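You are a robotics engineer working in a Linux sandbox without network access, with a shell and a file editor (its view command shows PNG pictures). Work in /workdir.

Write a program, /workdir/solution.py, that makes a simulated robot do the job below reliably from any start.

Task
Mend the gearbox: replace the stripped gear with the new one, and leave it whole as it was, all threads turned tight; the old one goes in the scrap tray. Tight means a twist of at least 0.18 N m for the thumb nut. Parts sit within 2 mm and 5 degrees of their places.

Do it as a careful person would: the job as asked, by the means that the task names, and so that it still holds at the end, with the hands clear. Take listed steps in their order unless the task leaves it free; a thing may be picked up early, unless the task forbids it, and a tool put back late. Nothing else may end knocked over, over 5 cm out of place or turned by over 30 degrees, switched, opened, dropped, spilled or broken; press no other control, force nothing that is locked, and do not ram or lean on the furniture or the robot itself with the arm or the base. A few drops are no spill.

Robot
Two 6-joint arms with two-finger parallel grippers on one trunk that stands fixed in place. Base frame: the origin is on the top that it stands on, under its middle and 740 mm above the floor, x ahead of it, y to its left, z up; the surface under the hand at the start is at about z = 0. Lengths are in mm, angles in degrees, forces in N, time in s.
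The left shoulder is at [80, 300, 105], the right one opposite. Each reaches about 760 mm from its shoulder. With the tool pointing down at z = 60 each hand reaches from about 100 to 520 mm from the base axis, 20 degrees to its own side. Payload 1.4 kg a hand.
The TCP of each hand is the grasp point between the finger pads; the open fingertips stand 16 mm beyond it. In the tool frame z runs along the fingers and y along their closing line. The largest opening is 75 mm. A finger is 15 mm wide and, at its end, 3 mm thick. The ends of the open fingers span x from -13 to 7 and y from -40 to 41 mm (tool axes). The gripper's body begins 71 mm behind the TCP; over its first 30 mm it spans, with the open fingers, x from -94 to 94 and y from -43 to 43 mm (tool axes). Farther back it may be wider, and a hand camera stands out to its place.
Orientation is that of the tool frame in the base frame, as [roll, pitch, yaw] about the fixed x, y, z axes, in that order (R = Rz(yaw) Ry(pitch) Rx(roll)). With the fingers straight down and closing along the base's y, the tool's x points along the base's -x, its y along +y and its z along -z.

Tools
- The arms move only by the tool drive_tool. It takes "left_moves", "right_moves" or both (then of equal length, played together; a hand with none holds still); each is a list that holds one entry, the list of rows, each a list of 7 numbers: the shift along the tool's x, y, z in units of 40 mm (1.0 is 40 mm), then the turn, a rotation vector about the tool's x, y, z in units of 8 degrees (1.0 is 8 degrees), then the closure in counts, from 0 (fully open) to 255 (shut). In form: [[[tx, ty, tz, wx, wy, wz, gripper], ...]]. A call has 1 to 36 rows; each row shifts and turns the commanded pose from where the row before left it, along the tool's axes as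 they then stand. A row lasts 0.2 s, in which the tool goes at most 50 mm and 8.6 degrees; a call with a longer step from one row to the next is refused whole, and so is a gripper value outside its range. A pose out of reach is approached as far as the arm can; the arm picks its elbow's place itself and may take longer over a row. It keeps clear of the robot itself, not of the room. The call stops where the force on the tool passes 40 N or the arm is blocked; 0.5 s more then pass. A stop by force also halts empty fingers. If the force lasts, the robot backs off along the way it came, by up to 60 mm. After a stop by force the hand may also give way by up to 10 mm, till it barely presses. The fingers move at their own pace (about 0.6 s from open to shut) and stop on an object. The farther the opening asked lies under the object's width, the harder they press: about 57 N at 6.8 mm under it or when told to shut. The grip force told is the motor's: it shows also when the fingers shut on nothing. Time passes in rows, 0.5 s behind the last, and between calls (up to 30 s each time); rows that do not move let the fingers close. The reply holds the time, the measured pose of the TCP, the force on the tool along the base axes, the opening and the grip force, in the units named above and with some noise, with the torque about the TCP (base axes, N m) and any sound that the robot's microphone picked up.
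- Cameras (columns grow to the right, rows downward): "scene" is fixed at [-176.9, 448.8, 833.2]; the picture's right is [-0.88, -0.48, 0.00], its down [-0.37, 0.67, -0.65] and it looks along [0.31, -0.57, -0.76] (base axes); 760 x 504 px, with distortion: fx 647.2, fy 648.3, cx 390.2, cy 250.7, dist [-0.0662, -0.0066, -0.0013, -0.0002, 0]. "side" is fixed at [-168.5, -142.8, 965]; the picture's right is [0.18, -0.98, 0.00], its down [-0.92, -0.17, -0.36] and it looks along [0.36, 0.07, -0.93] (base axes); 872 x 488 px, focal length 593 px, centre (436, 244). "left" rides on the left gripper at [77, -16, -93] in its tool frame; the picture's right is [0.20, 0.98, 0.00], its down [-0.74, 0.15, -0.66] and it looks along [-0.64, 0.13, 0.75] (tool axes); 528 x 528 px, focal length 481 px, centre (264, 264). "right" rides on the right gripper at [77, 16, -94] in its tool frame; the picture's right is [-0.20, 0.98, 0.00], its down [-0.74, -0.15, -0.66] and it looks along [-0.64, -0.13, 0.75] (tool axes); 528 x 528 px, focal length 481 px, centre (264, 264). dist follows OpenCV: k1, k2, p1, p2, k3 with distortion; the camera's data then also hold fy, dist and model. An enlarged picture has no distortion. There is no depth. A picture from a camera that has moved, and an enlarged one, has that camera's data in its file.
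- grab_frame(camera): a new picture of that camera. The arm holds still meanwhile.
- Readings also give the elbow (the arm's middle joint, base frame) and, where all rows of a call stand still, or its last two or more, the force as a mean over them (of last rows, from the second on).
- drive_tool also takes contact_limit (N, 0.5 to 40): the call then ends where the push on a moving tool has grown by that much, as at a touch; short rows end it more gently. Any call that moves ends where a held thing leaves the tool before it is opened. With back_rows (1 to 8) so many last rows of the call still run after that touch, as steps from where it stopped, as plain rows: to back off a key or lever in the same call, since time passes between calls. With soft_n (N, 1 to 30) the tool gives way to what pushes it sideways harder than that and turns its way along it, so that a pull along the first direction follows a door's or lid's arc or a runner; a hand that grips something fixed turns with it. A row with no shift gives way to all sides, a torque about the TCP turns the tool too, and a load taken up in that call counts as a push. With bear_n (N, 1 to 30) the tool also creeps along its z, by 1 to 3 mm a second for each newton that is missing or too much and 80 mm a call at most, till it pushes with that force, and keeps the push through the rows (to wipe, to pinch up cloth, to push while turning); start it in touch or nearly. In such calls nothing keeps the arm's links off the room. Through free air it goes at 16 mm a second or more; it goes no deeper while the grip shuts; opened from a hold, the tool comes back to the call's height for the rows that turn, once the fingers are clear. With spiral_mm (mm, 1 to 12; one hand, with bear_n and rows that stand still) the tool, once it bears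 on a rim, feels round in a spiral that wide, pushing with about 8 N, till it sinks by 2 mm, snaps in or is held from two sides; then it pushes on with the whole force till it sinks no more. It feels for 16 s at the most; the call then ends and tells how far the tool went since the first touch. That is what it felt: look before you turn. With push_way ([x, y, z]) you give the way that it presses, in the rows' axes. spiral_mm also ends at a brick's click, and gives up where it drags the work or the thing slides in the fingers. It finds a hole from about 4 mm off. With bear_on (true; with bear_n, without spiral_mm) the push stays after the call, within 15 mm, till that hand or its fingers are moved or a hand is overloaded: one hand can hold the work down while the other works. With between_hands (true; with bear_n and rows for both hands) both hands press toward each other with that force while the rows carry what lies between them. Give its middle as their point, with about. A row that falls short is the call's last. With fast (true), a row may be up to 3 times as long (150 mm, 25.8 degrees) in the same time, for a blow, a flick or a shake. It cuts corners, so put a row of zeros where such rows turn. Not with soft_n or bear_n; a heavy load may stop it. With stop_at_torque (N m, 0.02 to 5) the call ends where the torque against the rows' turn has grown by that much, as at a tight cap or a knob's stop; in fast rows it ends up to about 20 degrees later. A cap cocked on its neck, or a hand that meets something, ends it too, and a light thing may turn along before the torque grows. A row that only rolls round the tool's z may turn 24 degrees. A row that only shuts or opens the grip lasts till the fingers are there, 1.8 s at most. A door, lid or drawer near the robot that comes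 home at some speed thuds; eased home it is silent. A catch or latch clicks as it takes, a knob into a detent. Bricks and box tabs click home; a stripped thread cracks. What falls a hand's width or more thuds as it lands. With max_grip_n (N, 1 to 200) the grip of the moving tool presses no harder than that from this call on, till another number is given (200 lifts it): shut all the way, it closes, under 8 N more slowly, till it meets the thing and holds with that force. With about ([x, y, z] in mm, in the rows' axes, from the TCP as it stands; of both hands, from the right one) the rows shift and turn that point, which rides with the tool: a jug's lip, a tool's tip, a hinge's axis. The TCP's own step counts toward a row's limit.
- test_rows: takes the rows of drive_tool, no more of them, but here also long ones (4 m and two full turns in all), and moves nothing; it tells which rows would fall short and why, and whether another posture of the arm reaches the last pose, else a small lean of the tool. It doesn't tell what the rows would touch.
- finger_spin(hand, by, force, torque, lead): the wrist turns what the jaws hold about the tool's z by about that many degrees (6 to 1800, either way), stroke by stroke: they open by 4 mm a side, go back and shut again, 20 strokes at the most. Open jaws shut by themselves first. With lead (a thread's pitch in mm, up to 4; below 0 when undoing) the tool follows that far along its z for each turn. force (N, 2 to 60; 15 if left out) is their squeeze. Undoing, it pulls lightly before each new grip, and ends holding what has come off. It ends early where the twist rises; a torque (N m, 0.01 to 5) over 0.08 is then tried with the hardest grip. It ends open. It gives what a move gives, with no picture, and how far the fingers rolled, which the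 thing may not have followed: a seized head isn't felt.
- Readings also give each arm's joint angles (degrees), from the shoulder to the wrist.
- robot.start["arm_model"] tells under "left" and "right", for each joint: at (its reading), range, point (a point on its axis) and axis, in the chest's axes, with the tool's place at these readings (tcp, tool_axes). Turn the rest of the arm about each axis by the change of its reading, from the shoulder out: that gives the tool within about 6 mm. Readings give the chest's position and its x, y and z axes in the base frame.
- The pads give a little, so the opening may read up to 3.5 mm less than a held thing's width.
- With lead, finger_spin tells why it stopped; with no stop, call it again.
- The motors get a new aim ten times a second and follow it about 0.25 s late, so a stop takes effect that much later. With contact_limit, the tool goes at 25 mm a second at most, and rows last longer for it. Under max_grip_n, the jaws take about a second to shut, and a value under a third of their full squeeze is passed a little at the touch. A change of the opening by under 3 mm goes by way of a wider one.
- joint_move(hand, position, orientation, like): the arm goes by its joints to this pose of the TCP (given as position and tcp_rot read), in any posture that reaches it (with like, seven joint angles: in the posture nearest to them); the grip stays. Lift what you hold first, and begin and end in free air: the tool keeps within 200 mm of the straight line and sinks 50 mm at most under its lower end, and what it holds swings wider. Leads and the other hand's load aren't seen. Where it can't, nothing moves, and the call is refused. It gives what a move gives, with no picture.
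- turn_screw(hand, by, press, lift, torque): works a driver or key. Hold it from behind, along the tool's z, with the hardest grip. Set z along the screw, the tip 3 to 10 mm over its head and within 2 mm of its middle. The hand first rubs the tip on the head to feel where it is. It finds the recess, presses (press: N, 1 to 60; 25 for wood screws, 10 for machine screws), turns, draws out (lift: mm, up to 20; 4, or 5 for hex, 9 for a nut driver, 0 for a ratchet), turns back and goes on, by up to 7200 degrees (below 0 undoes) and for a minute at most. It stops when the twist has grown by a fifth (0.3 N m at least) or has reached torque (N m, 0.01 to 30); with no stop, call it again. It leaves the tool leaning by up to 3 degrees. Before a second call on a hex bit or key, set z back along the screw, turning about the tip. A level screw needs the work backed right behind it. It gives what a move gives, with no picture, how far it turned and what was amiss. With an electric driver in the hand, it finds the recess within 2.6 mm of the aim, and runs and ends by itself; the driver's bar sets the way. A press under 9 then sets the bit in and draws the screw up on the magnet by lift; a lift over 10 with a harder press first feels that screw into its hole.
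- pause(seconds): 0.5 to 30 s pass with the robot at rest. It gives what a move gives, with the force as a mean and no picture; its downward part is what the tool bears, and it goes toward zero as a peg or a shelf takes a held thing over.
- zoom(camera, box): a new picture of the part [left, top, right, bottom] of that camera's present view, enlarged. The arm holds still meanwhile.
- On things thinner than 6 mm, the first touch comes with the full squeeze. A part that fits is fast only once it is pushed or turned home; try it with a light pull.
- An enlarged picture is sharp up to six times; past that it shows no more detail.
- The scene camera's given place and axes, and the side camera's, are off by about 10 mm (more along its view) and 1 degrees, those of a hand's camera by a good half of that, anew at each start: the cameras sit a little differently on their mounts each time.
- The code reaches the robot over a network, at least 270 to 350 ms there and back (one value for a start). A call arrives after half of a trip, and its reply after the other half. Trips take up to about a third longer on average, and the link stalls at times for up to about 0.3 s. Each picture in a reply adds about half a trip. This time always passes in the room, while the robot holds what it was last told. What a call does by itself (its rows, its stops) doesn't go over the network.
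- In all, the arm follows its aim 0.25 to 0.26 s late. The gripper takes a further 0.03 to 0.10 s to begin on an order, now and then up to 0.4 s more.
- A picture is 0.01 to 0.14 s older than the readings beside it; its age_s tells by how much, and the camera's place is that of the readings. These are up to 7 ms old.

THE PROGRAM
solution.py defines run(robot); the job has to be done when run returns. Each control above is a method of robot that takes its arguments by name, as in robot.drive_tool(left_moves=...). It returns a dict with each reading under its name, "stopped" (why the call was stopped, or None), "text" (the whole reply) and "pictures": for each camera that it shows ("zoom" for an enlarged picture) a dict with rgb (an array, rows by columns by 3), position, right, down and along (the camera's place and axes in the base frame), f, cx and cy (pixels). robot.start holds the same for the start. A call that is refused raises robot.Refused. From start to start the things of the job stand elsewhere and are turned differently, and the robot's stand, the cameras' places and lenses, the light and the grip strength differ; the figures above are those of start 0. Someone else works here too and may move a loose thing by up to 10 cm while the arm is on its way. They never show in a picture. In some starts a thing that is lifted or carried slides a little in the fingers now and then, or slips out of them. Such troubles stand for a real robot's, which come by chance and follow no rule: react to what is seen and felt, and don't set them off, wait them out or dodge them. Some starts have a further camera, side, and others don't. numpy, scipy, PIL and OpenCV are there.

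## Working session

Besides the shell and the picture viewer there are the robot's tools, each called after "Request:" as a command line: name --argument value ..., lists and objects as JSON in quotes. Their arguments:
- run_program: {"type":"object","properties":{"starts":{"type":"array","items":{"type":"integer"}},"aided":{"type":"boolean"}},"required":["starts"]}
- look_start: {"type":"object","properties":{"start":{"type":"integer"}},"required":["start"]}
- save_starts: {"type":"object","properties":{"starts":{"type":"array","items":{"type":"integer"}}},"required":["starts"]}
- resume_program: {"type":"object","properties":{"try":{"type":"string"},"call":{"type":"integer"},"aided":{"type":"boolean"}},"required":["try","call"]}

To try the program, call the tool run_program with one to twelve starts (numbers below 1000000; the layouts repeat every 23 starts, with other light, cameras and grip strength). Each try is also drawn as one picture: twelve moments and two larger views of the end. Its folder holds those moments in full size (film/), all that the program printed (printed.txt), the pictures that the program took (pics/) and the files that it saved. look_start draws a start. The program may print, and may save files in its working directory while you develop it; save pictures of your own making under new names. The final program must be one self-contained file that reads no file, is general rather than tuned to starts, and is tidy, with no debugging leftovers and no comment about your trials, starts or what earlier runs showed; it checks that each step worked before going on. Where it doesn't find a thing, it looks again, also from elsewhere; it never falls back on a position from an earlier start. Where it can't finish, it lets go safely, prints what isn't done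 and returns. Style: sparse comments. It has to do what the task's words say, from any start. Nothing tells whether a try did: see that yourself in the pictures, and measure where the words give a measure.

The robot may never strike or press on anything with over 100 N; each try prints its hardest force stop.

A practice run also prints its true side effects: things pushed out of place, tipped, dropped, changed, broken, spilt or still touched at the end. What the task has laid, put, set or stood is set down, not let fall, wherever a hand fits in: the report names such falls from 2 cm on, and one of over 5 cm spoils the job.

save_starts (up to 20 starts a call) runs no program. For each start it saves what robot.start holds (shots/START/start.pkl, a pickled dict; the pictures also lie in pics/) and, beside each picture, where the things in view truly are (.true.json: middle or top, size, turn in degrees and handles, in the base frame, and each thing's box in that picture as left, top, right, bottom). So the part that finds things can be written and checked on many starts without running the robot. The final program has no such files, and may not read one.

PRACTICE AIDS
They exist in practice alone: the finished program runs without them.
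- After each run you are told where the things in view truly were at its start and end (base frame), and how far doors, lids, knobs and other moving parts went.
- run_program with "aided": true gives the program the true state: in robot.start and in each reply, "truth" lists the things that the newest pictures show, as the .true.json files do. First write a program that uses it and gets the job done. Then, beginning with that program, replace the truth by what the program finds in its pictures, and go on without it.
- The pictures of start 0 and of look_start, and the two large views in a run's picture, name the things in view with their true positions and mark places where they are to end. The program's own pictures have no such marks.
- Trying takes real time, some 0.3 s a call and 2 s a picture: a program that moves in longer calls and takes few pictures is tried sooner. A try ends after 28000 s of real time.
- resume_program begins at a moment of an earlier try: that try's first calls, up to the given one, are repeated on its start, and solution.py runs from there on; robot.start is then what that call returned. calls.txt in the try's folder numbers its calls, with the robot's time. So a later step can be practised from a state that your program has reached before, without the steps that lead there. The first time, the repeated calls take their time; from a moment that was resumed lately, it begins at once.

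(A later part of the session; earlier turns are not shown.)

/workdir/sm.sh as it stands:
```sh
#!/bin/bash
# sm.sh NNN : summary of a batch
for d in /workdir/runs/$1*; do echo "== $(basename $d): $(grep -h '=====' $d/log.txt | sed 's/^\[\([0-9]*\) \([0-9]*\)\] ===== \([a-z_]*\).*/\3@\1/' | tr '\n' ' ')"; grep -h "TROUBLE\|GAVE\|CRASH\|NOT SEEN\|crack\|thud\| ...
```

Request:
run_program --starts '[0,5,8,11,14,15,16,17,20]'

```text
start 0: the program ran to its end; ended at 514 s after 300 calls; force stops 0; side effects: none; picture: runs/026_start0/film.png
truly, at the start (base frame, mm): wrist gearbox middle [114.0, -74.0, 46.0], turned -97.0 degrees; steel pinion middle [119.0, -39.0, 56.0], turned -82.0 degrees; output gear middle [108.0, -119.0, 56.0], turned -88.0 degrees; new gear middle [249.0, -51.0, 10.0], turned 44.0 degrees; clear cover middle [114.0, -74.0, 76.0], turned -97.0 degrees; thumb nut middle [114.0, -74.0, 93.0], turned -97.0 degrees; stripped gear middle [114.0, -74.0, 56.0], turned -97.0 degrees; scrap tray top [210.0, 180.0, 4.0], turned -90.0 degrees; lid middle [525.0, 240.0, 153.0], turned -80.0 degrees; penetrating oil can middle [525.0, 240.0, 81.0], turned -80.0 degrees; spacer sleeve middle [260.0, 290.0, 15.0], turned -80.0 degrees; leaflet middle [425.0, -148.0, 133.0], turned -92.0 degrees; scrap tray middle [210.0, 180.0, 15.0], turned -90.0 degrees; parts bin middle [525.0, -510.0, 63.0], turned -90.0 degrees
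truly, at the end (base frame, mm): wrist gearbox middle [114.0, -74.0, 46.0], turned -97.0 degrees; steel pinion middle [119.0, -39.0, 56.0], turned -83.0 degrees; output gear middle [108.0, -119.0, 56.0], turned -88.0 degrees; new gear middle [114.0, -74.0, 56.0], turned -53.0 degrees; clear cover middle [114.0, -74.0, 76.0], turned -97.0 degrees; thumb nut middle [114.0, -74.0, 93.0], turned -126.0 degrees; scrap tray top [210.0, 180.0, 4.0], turned -90.0 degrees; spacer sleeve middle [260.0, 290.0, 15.0], turned -80.0 degrees; scrap tray middle [210.0, 180.0, 15.0], turned -90.0 degrees; parts bin middle [525.0, -510.0, 63.0], turned -90.0 degrees; lid middle [525.0, 240.0, 153.0], turned -80.0 degrees; leaflet middle [425.0, -148.0, 133.0], turned -92.0 degrees; penetrating oil can middle [525.0, 240.0, 81.0], turned -80.0 degrees

start 5: the program ran to its end; ended at 691 s after 446 calls; force stops 0; side effects: none; picture: runs/026_start5/film.png
truly, at the start (base frame, mm): wrist gearbox middle [297.0, -442.0, 46.0], turned -92.0 degrees; steel pinion middle [298.0, -407.0, 56.0], turned -77.0 degrees; output gear middle [295.0, -487.0, 56.0], turned -83.0 degrees; new gear middle [78.0, -109.0, 10.0], turned -63.0 degrees; clear cover middle [297.0, -442.0, 76.0], turned -92.0 degrees; thumb nut middle [297.0, -442.0, 93.0], turned -92.0 degrees; stripped gear middle [297.0, -442.0, 56.0], turned -92.0 degrees; scrap tray top [206.0, -81.0, 4.0], turned -92.0 degrees; leaflet middle [456.0, -255.0, 133.0], turned -91.0 degrees; lid middle [525.0, 140.0, 153.0], turned -80.0 degrees; spacer sleeve middle [260.0, 190.0, 15.0], turned -80.0 degrees; penetrating oil can middle [525.0, 140.0, 81.0], turned -80.0 degrees; scrap tray middle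 [206.0, -81.0, 15.0], turned -92.0 degrees; parts bin middle [525.0, -610.0, 63.0], turned -90.0 degrees
truly, at the end (base frame, mm): wrist gearbox middle [296.0, -444.0, 46.0], turned -92.0 degrees; steel pinion middle [297.0, -408.0, 56.0], turned -77.0 degrees; output gear middle [294.0, -489.0, 56.0], turned -83.0 degrees; new gear middle [296.0, -444.0, 56.0], turned 179.0 degrees; clear cover middle [295.0, -444.0, 76.0], turned -92.0 degrees; thumb nut middle [296.0, -444.0, 93.0], turned -46.0 degrees; stripped gear middle [204.0, -78.0, 14.0], turned 49.0 degrees; scrap tray top [206.0, -81.0, 4.0], turned -92.0 degrees; spacer sleeve middle [260.0, 190.0, 15.0], turned -80.0 degrees; leaflet middle [456.0, -255.0, 133.0], turned -91.0 degrees; scrap tray middle [206.0, -81.0, 15.0], turned -92.0 degrees; parts bin middle [525.0, -610.0, 63.0], turned -90.0 degrees; parts bin middle [525.0, 630.0, 63.0], turned -93.0 degrees; lid middle [525.0, 140.0, 153.0], turned -80.0 degrees; penetrating oil can middle [525.0, 140.0, 81.0], turned -80.0 degrees

start 8: the program ran to its end; ended at 596 s after 352 calls; force stops 0; side effects: none; picture: runs/026_start8/film.png
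truly, at the start (base frame, mm): wrist gearbox middle [152.0, -78.0, 46.0], turned -26.0 degrees; steel pinion middle [120.0, -62.0, 56.0], turned -11.0 degrees; output gear middle [193.0, -97.0, 56.0], turned -17.0 degrees; new gear middle [201.0, -399.0, 10.0], turned 121.0 degrees; clear cover middle [152.0, -78.0, 76.0], turned -26.0 degrees; thumb nut middle [152.0, -78.0, 93.0], turned -26.0 degrees; stripped gear middle [152.0, -78.0, 56.0], turned -26.0 degrees; scrap tray top [210.0, 180.0, 4.0], turned -90.0 degrees; lid middle [525.0, 240.0, 153.0], turned -80.0 degrees; penetrating oil can middle [525.0, 240.0, 81.0], turned -80.0 degrees; spacer sleeve middle [260.0, 290.0, 15.0], turned -80.0 degrees; scrap tray middle [210.0, 180.0, 15.0], turned -90.0 degrees; leaflet middle [471.0, -85.0, 133.0], turned -85.0 degrees; parts bin middle [525.0, -510.0, 63.0], turned -90.0 degrees
truly, at the end (base frame, mm): wrist gearbox middle [150.0, -79.0, 46.0], turned -27.0 degrees; steel pinion middle [118.0, -63.0, 56.0], turned -12.0 degrees; output gear middle [190.0, -100.0, 56.0], turned -18.0 degrees; new gear middle [150.0, -79.0, 56.0], turned -117.0 degrees; clear cover middle [150.0, -79.0, 76.0], turned -28.0 degrees; thumb nut middle [150.0, -79.0, 93.0], turned -95.0 degrees; stripped gear middle [212.0, 164.0, 14.0], turned -108.0 degrees; scrap tray top [210.0, 180.0, 4.0], turned -90.0 degrees; spacer sleeve middle [260.0, 290.0, 15.0], turned -80.0 degrees; scrap tray middle [210.0, 180.0, 15.0], turned -90.0 degrees; parts bin middle [525.0, -510.0, 63.0], turned -90.0 degrees; lid middle [525.0, 240.0, 153.0], turned -80.0 degrees; penetrating oil can middle [525.0, 240.0, 81.0], turned -80.0 degrees; leaflet middle [471.0, -85.0, 133.0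], turned -85.0 degrees

start 11: the program ran to its end; ended at 550 s after 314 calls; force stops 0; side effects: none; picture: runs/026_start11/film.png
truly, at the start (base frame, mm): wrist gearbox middle [153.0, 149.0, 46.0], turned -108.0 degrees; steel pinion middle [164.0, 183.0, 56.0], turned -93.0 degrees; output gear middle [139.0, 106.0, 56.0], turned -99.0 degrees; new gear middle [107.0, -70.0, 10.0], turned -10.0 degrees; clear cover middle [153.0, 149.0, 76.0], turned -108.0 degrees; thumb nut middle [153.0, 149.0, 93.0], turned -108.0 degrees; stripped gear middle [153.0, 149.0, 56.0], turned -108.0 degrees; scrap tray top [210.0, 380.0, 4.0], turned -90.0 degrees; parts bin middle [525.0, -310.0, 63.0], turned -90.0 degrees; scrap tray middle [210.0, 380.0, 15.0], turned -90.0 degrees; spacer sleeve middle [260.0, 490.0, 15.0], turned -80.0 degrees; lid middle [525.0, 440.0, 153.0], turned -80.0 degrees; leaflet middle [455.0, 81.0, 133.0], turned -98.0 degrees; penetrating oil can middle [525.0, 440.0, 81.0], turned -80.0 degrees
truly, at the end (base frame, mm): wrist gearbox middle [154.0, 149.0, 46.0], turned -109.0 degrees; steel pinion middle [165.0, 183.0, 56.0], turned -94.0 degrees; output gear middle [139.0, 107.0, 56.0], turned -100.0 degrees; new gear middle [154.0, 150.0, 56.0], turned 49.0 degrees; clear cover middle [154.0, 150.0, 76.0], turned -109.0 degrees; thumb nut middle [154.0, 149.0, 93.0], turned -83.0 degrees; stripped gear middle [205.0, 381.0, 14.0], turned -50.0 degrees; scrap tray top [210.0, 380.0, 4.0], turned -90.0 degrees; scrap tray middle [210.0, 380.0, 15.0], turned -90.0 degrees; spacer sleeve middle [260.0, 490.0, 15.0], turned -80.0 degrees; lid middle [525.0, 440.0, 153.0], turned -80.0 degrees; penetrating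 oil can middle [525.0, 440.0, 81.0], turned -80.0 degrees; parts bin middle [525.0, -310.0, 63.0], turned -90.0 degrees; knurled nut middle [245.0, -758.0, 7.0], turned -90.0 degrees; knurled nut middle [245.0, -814.0, 7.0], turned -90.0 degrees; leaflet middle [455.0, 81.0, 133.0], turned -98.0 degrees

start 14: the program ran to its end; ended at 555 s after 335 calls; force stops 0; side effects: none; picture: runs/026_start14/film.png
truly, at the start (base frame, mm): wrist gearbox middle [191.0, 55.0, 46.0], turned -72.0 degrees; steel pinion middle [181.0, 89.0, 56.0], turned -57.0 degrees; output gear middle [205.0, 12.0, 56.0], turned -63.0 degrees; new gear middle [66.0, -134.0, 10.0], turned 166.0 degrees; clear cover middle [191.0, 55.0, 76.0], turned -72.0 degrees; thumb nut middle [191.0, 55.0, 93.0], turned -72.0 degrees; stripped gear middle [191.0, 55.0, 56.0], turned -72.0 degrees; scrap tray top [210.0, 380.0, 4.0], turned -90.0 degrees; lid middle [525.0, 440.0, 153.0], turned -80.0 degrees; penetrating oil can middle [525.0, 440.0, 81.0], turned -80.0 degrees; parts bin middle [525.0, -310.0, 63.0], turned -90.0 degrees; spacer sleeve middle [260.0, 490.0, 15.0], turned -80.0 degrees; scrap tray middle [210.0, 380.0, 15.0], turned -90.0 degrees; leaflet middle [435.0, 81.0, 133.0], turned -77.0 degrees; parts bin middle [525.0, -690.0, 63.0], turned -87.0 degrees
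truly, at the end (base frame, mm): wrist gearbox middle [192.0, 55.0, 46.0], turned -73.0 degrees; steel pinion middle [181.0, 89.0, 56.0], turned -57.0 degrees; output gear middle [205.0, 11.0, 56.0], turned -63.0 degrees; new gear middle [192.0, 55.0, 56.0], turned -73.0 degrees; clear cover middle [192.0, 55.0, 76.0], turned -73.0 degrees; thumb nut middle [192.0, 55.0, 93.0], turned -18.0 degrees; stripped gear middle [211.0, 380.0, 14.0], turned -32.0 degrees; scrap tray top [210.0, 380.0, 4.0], turned -90.0 degrees; scrap tray middle [210.0, 380.0, 15.0], turned -90.0 degrees; spacer sleeve middle [260.0, 490.0, 15.0], turned -80.0 degrees; lid middle [525.0, 440.0, 153.0], turned -80.0 degrees; penetrating oil can middle [525.0, 440.0, 81.0], turned -80.0 degrees; parts bin middle [525.0, -310.0, 63.0], turned -90.0 degrees; knurled nut middle [245.0, -758.0, 7.0], turned -90.0 degrees; leaflet middle [435.0, 81.0, 133.0], turned -77.0 degrees; knurled nut middle [245.0, -814.0, 7.0], turned -90.0 degrees

start 15: the program ran to its end; ended at 1460 s after 841 calls; force stops 0; side effects: none; picture: runs/026_start15/film.png
truly, at the start (base frame, mm): wrist gearbox middle [134.0, 120.0, 46.0], turned -9.0 degrees; steel pinion middle [99.0, 126.0, 56.0], turned 6.0 degrees; output gear middle [179.0, 113.0, 56.0], turned 0.0 degrees; new gear middle [155.0, -113.0, 10.0], turned -144.0 degrees; clear cover middle [134.0, 120.0, 76.0], turned -9.0 degrees; thumb nut middle [134.0, 120.0, 93.0], turned -9.0 degrees; stripped gear middle [134.0, 120.0, 56.0], turned -9.0 degrees; scrap tray top [210.0, 380.0, 4.0], turned -90.0 degrees; lid middle [525.0, 440.0, 153.0], turned -80.0 degrees; parts bin middle [525.0, -310.0, 63.0], turned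 -90.0 degrees; penetrating oil can middle [525.0, 440.0, 81.0], turned -80.0 degrees; spacer sleeve middle [260.0, 490.0, 15.0], turned -80.0 degrees; scrap tray middle [210.0, 380.0, 15.0], turned -90.0 degrees; leaflet middle [405.0, 98.0, 133.0], turned -84.0 degrees; parts bin middle [525.0, -690.0, 63.0], turned -87.0 degrees
truly, at the end (base frame, mm): wrist gearbox middle [134.0, 120.0, 46.0], turned -9.0 degrees; steel pinion middle [99.0, 126.0, 56.0], turned 6.0 degrees; output gear middle [179.0, 112.0, 56.0], turned 0.0 degrees; new gear middle [155.0, -113.0, 10.0], turned -144.0 degrees; clear cover middle [358.0, 506.0, 8.0], turned 91.0 degrees; thumb nut middle [134.0, 7.0, 9.0], turned -36.0 degrees; stripped gear middle [209.0, 383.0, 14.0], turned 131.0 degrees; scrap tray top [210.0, 380.0, 4.0], turned -90.0 degrees; scrap tray middle [210.0, 380.0, 15.0], turned -90.0 degrees; spacer sleeve middle [260.0, 490.0, 15.0], turned -80.0 degrees; lid middle [525.0, 440.0, 153.0], turned -80.0 degrees; penetrating oil can middle [525.0, 440.0, 81.0], turned -80.0 degrees; parts bin middle [525.0, -310.0, 63.0], turned -90.0 degrees; knurled nut middle [245.0, -758.0, 7.0], turned -90.0 degrees; leaflet middle [405.0, 98.0, 133.0], turned -84.0 degrees; knurled nut middle [245.0, -814.0, 7.0], turned -90.0 degrees
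GAVE UP the new gear could not be fetched

start 16: the program ran to its end; ended at 1338 s after 764 calls; force stops 0; side effects: none; picture: runs/026_start16/film.png
truly, at the start (base frame, mm): wrist gearbox middle [152.0, 20.0, 46.0], turned -90.0 degrees; steel pinion middle [153.0, 55.0, 56.0], turned -75.0 degrees; output gear middle [152.0, -25.0, 56.0], turned -81.0 degrees; new gear middle [220.0, -157.0, 10.0], turned -98.0 degrees; clear cover middle [152.0, 20.0, 76.0], turned -90.0 degrees; thumb nut middle [152.0, 20.0, 93.0], turned -90.0 degrees; stripped gear middle [152.0, 20.0, 56.0], turned -90.0 degrees; scrap tray top [210.0, 380.0, 4.0], turned -90.0 degrees; parts bin middle [525.0, -310.0, 63.0], turned -90.0 degrees; scrap tray middle [210.0, 380.0, 15.0], turned -90.0 degrees; leaflet middle [430.0, 132.0, 133.0], turned -87.0 degrees; spacer sleeve middle [260.0, 490.0, 15.0], turned -80.0 degrees; lid middle [525.0, 440.0, 153.0], turned -80.0 degrees; penetrating oil can middle [525.0, 440.0, 81.0], turned -80.0 degrees; parts bin middle [525.0, -690.0, 63.0], turned -87.0 degrees
truly, at the end (base frame, mm): wrist gearbox middle [152.0, 20.0, 46.0], turned -90.0 degrees; steel pinion middle [152.0, 55.0, 56.0], turned -75.0 degrees; output gear middle [152.0, -25.0, 56.0], turned -81.0 degrees; new gear middle [62.0, -106.0, 10.0], turned 46.0 degrees; clear cover middle [365.0, 507.0, 8.0], turned -89.0 degrees; stripped gear middle [211.0, 383.0, 14.0], turned -31.0 degrees; scrap tray top [210.0, 380.0, 4.0], turned -90.0 degrees; scrap tray middle [210.0, 380.0, 15.0], turned -90.0 degrees; spacer sleeve middle [260.0, 490.0, 15.0], turned -80.0 degrees; lid middle [525.0, 440.0, 153.0], turned -80.0 degrees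; penetrating oil can middle [525.0, 440.0, 81.0], turned -80.0 degrees; parts bin middle [525.0, -310.0, 63.0], turned -90.0 degrees; leaflet middle [430.0, 132.0, 133.0], turned -87.0 degrees; knurled nut middle [245.0, -758.0, 7.0], turned -90.0 degrees; knurled nut middle [245.0, -814.0, 7.0], turned -90.0 degrees; parts bin middle [525.0, -690.0, 63.0], turned -87.0 degrees
GAVE UP the new gear could not be fetched

start 17: the program ran to its end; ended at 583 s after 351 calls; force stops 0; side effects: none; picture: runs/026_start17/film.png
truly, at the start (base frame, mm): wrist gearbox middle [213.0, 117.0, 46.0], turned -31.0 degrees; steel pinion middle [182.0, 136.0, 56.0], turned -16.0 degrees; output gear middle [251.0, 94.0, 56.0], turned -22.0 degrees; new gear middle [58.0, -83.0, 10.0], turned 39.0 degrees; clear cover middle [213.0, 117.0, 76.0], turned -31.0 degrees; thumb nut middle [213.0, 117.0, 93.0], turned -31.0 degrees; stripped gear middle [213.0, 117.0, 56.0], turned -31.0 degrees; scrap tray top [210.0, 380.0, 4.0], turned -90.0 degrees; parts bin middle [525.0, -310.0, 63.0], turned -90.0 degrees; lid middle [525.0, 440.0, 153.0], turned -80.0 degrees; penetrating oil can middle [525.0, 440.0, 81.0], turned -80.0 degrees; scrap tray middle [210.0, 380.0, 15.0], turned -90.0 degrees; spacer sleeve middle [260.0, 490.0, 15.0], turned -80.0 degrees; leaflet middle [475.0, 11.0, 133.0], turned -80.0 degrees; parts bin middle [525.0, -690.0, 63.0], turned -87.0 degrees
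truly, at the end (base frame, mm): wrist gearbox middle [211.0, 116.0, 46.0], turned -29.0 degrees; steel pinion middle [180.0, 133.0, 56.0], turned -14.0 degrees; output gear middle [251.0, 93.0, 56.0], turned -20.0 degrees; new gear middle [211.0, 116.0, 56.0], turned 60.0 degrees; clear cover middle [211.0, 116.0, 76.0], turned -30.0 degrees; thumb nut middle [211.0, 116.0, 93.0], turned 63.0 degrees; stripped gear middle [201.0, 378.0, 14.0], turned 131.0 degrees; scrap tray top [210.0, 380.0, 4.0], turned -90.0 degrees; scrap tray middle [210.0, 380.0, 15.0], turned -90.0 degrees; spacer sleeve middle [260.0, 490.0, 15.0], turned -80.0 degrees; lid middle [525.0, 440.0, 153.0], turned -80.0 degrees; penetrating oil can middle [525.0, 440.0, 81.0], turned -80.0 degrees; parts bin middle [525.0, -310.0, 63.0], turned -90.0 degrees; knurled nut middle [245.0, -758.0, 7.0], turned -90.0 degrees; knurled nut middle [245.0, -814.0, 7.0], turned -90.0 degrees; brass roller middle [120.0, -815.0, 19.0], turned -90.0 degrees

start 20: the program ran to its end; ended at 401 s after 271 calls; force stops 0; side effects: none; picture: runs/026_start20/film.png
truly, at the start (base frame, mm): wrist gearbox middle [188.0, 3.0, 46.0], turned -136.0 degrees; steel pinion middle [213.0, 27.0, 56.0], turned -121.0 degrees; output gear middle [155.0, -29.0, 56.0], turned -127.0 degrees; new gear middle [110.0, -163.0, 10.0], turned 65.0 degrees; clear cover middle [188.0, 3.0, 76.0], turned -136.0 degrees; thumb nut middle [188.0, 3.0, 93.0], turned -136.0 degrees; stripped gear middle [188.0, 3.0, 56.0], turned -136.0 degrees; scrap tray top [210.0, 380.0, 4.0], turned -90.0 degrees; parts bin middle [525.0, -310.0, 63.0], turned -90.0 degrees; scrap tray middle [210.0,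 380.0, 15.0], turned -90.0 degrees; spacer sleeve middle [260.0, 490.0, 15.0], turned -80.0 degrees; lid middle [525.0, 440.0, 153.0], turned -80.0 degrees; leaflet middle [440.0, 67.0, 133.0], turned -103.0 degrees; penetrating oil can middle [525.0, 440.0, 81.0], turned -80.0 degrees; parts bin middle [525.0, -690.0, 63.0], turned -87.0 degrees
truly, at the end (base frame, mm): wrist gearbox middle [193.0, -6.0, 46.0], turned -128.0 degrees; steel pinion middle [215.0, 22.0, 56.0], turned -112.0 degrees; output gear middle [165.0, -42.0, 56.0], turned -119.0 degrees; new gear middle [110.0, -163.0, 10.0], turned 65.0 degrees; clear cover middle [260.0, -250.0, 8.0], turned 120.0 degrees; thumb nut middle [105.0, 49.0, 9.0], turned -173.0 degrees; stripped gear middle [13.0, -102.0, 10.0], turned 100.0 degrees; scrap tray top [210.0, 380.0, 4.0], turned -90.0 degrees; scrap tray middle [210.0, 380.0, 15.0], turned -90.0 degrees; spacer sleeve middle [260.0, 490.0, 15.0], turned -80.0 degrees; lid middle [525.0, 440.0, 153.0], turned -80.0 degrees; penetrating oil can middle [525.0, 440.0, 81.0], turned -80.0 degrees; parts bin middle [525.0, -310.0, 63.0], turned -90.0 degrees; knurled nut middle [245.0, -758.0, 7.0], turned -90.0 degrees; leaflet middle [440.0, 67.0, 133.0], turned -103.0 degrees; knurled nut middle [245.0, -814.0, 7.0], turned -90.0 degrees
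GAVE UP the right hand finds no way there
```

```bash
cd /workdir; ./sm.sh 026 10
```

```text
== 026_start0: survey@0 remove_nut@22 remove_cover@82 scrap_old_gear@102 fit_new_gear@139 fit_cover@171 fit_nut@195 check_box@291 clear_hands@297 end@300 
   T0.11 T0.187 T0.207 T0.267 T0.303 
== 026_start11: survey@0 remove_nut@22 remove_cover@87 scrap_old_gear@106 fit_new_gear@135 fit_cover@177 fit_nut@208 check_box@305 clear_hands@311 end@314 
[152 254] TROUBLE Moved the new gear was not where it had been pick_up<fetch<fit<fit_new_gear
   W79.7 W79.8 T0.087 T0.133 T0.15 T0.217 T0.253 T0.343 T0.367 
== 026_start14: survey@0 remove_nut@22 remove_cover@91 scrap_old_gear@110 fit_new_gear@139 fit_cover@205 fit_nut@230 check_box@326 clear_hands@332 end@335 
[164 272] TROUBLE Slipped the new gear slipped out of the fingers drive<follow<travel<approach<go
[169 276] look r new gear NOT SEEN 0.24
   W64.9 T0.107 T0.143 T0.18 T0.237 T0.26 T0.323 
== 026_start15: survey@0 remove_nut@22 remove_cover@82 scrap_old_gear@103 fit_new_gear@133 
[153 269] look l new gear NOT SEEN 0.85
[160 282] TROUBLE Moved the new gear was not where it had been pick_up<fetch<fit<fit_new_gear
[170 298] look l new gear NOT SEEN 0.84
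[177 311] TROUBLE Moved the new gear was not where it had been pick_up<fetch<fit<fit_new_gear
[186 326] look l new gear NOT SEEN 0.83
[193 339] TROUBLE Moved the new gear was not where it had been pick_up<fetch<fit<fit_new_gear
[202 354] look l new gear NOT SEEN 0.85
[209 367] TROUBLE Moved the new gear was not where it had been pick_up<fetch<fit<fit_new_gear
[219 383] look l new gear NOT SEEN 0.82
[226 396] TROUBLE Moved the new gear was not where it had been pick_up<fetch<fit<fit_new_gear
   
== 026_start16: survey@0 remove_nut@22 remove_cover@85 scrap_old_gear@104 fit_new_gear@134 
[172 285] TROUBLE Moved the new gear was not where it had been pick_up<fetch<fit<fit_new_gear
[178 290] look l new gear NOT SEEN 0.23
[186 303] TROUBLE Moved the new gear was not where it had been pick_up<fetch<fit<fit_new_gear
[193 315] TROUBLE Moved the new gear was not where it had been pick_up<fetch<fit<fit_new_gear
[200 320] look l new gear NOT SEEN 0.24
[207 332] TROUBLE Moved the new gear was not where it had been pick_up<fetch<fit<fit_new_gear
[214 345] TROUBLE Moved the new gear was not where it had been pick_up<fetch<fit<fit_new_gear
[221 350] look l new gear NOT SEEN 0.25
[228 362] TROUBLE Moved the new gear was not where it had been pick_up<fetch<fit<fit_new_gear
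[228 362] TROUBLE Trouble the new gear could not be fetched fetch<fit<fit_new_gear
   
== 026_start17: survey@0 remove_nut@22 remove_cover@86 scrap_old_gear@106 fit_new_gear@137 fit_cover@189 fit_nut@224 check_box@342 clear_hands@348 end@351 
[154 264] TROUBLE Moved the new gear was not where it had been pick_up<fetch<fit<fit_new_gear
[272 436] TROUBLE Slipped the thumb nut slipped out of the fingers drive<regrip<tighten<fit_nut
   W79.2 W80.2 T0.083 T0.153 T0.177 T0.24 T0.337 T0.413 
== 026_start20: survey@0 remove_nut@26 remove_cover@110 scrap_old_gear@130 
[48 78] TROUBLE Slipped the thumb nut slipped out of the fingers drive<regrip<unscrew<remove_nut
[155 258] TROUBLE OutOfReach the right hand finds no way there approach<go<bring_over<scrap_old_gear
[176 281] TROUBLE OutOfReach the right hand finds no way there approach<go<bring_over<scrap_old_gear
[196 308] TROUBLE OutOfReach the right hand finds no way there approach<go<bring_over<scrap_old_gear
[217 336] TROUBLE OutOfReach the right hand finds no way there approach<go<bring_over<scrap_old_gear
[237 357] TROUBLE OutOfReach the right hand finds no way there approach<go<bring_over<scrap_old_gear
[259 380] TROUBLE OutOfReach the right hand finds no way there approach<go<bring_over<scrap_old_gear
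[259 380] TROUBLE Trouble the right hand finds no way there attempt
[259 380] GAVE UP the right hand finds no way there
   
== 026_start5: survey@0 remove_nut@22 remove_cover@137 scrap_old_gear@159 fit_new_gear@188 fit_cover@219 fit_nut@245 check_box@437 clear_hands@443 end@446 
[260 387] TROUBLE Slipped the thumb nut slipped out of the fingers drive<follow<travel<approach<go
[276 406] look r thumb nut NOT SEEN 0.46
[281 411] TROUBLE Moved the thumb nut was not where it had been pick_up<fetch<fit_nut
[288 418] look r thumb nut NOT SEEN 0.4
[293 423] TROUBLE Moved the thumb nut was not where it had been pick_up<fetch<fit_nut
   T0.113 T0.17 T0.2 T0.26 T0.32 
== 026_start8: survey@0 remove_nut@22 remove_cover@84 scrap_old_gear@106 fit_new_gear@144 fit_cover@186 fit_nut@218 check_box@343 clear_hands@349 end@352 
[295 505] TROUBLE Slipped the thumb nut slipped out of the fingers drive<regrip<tighten<fit_nut
   W79.2 W78.0 T0.127 T0.187 T0.213 T0.32 T0.32 
```

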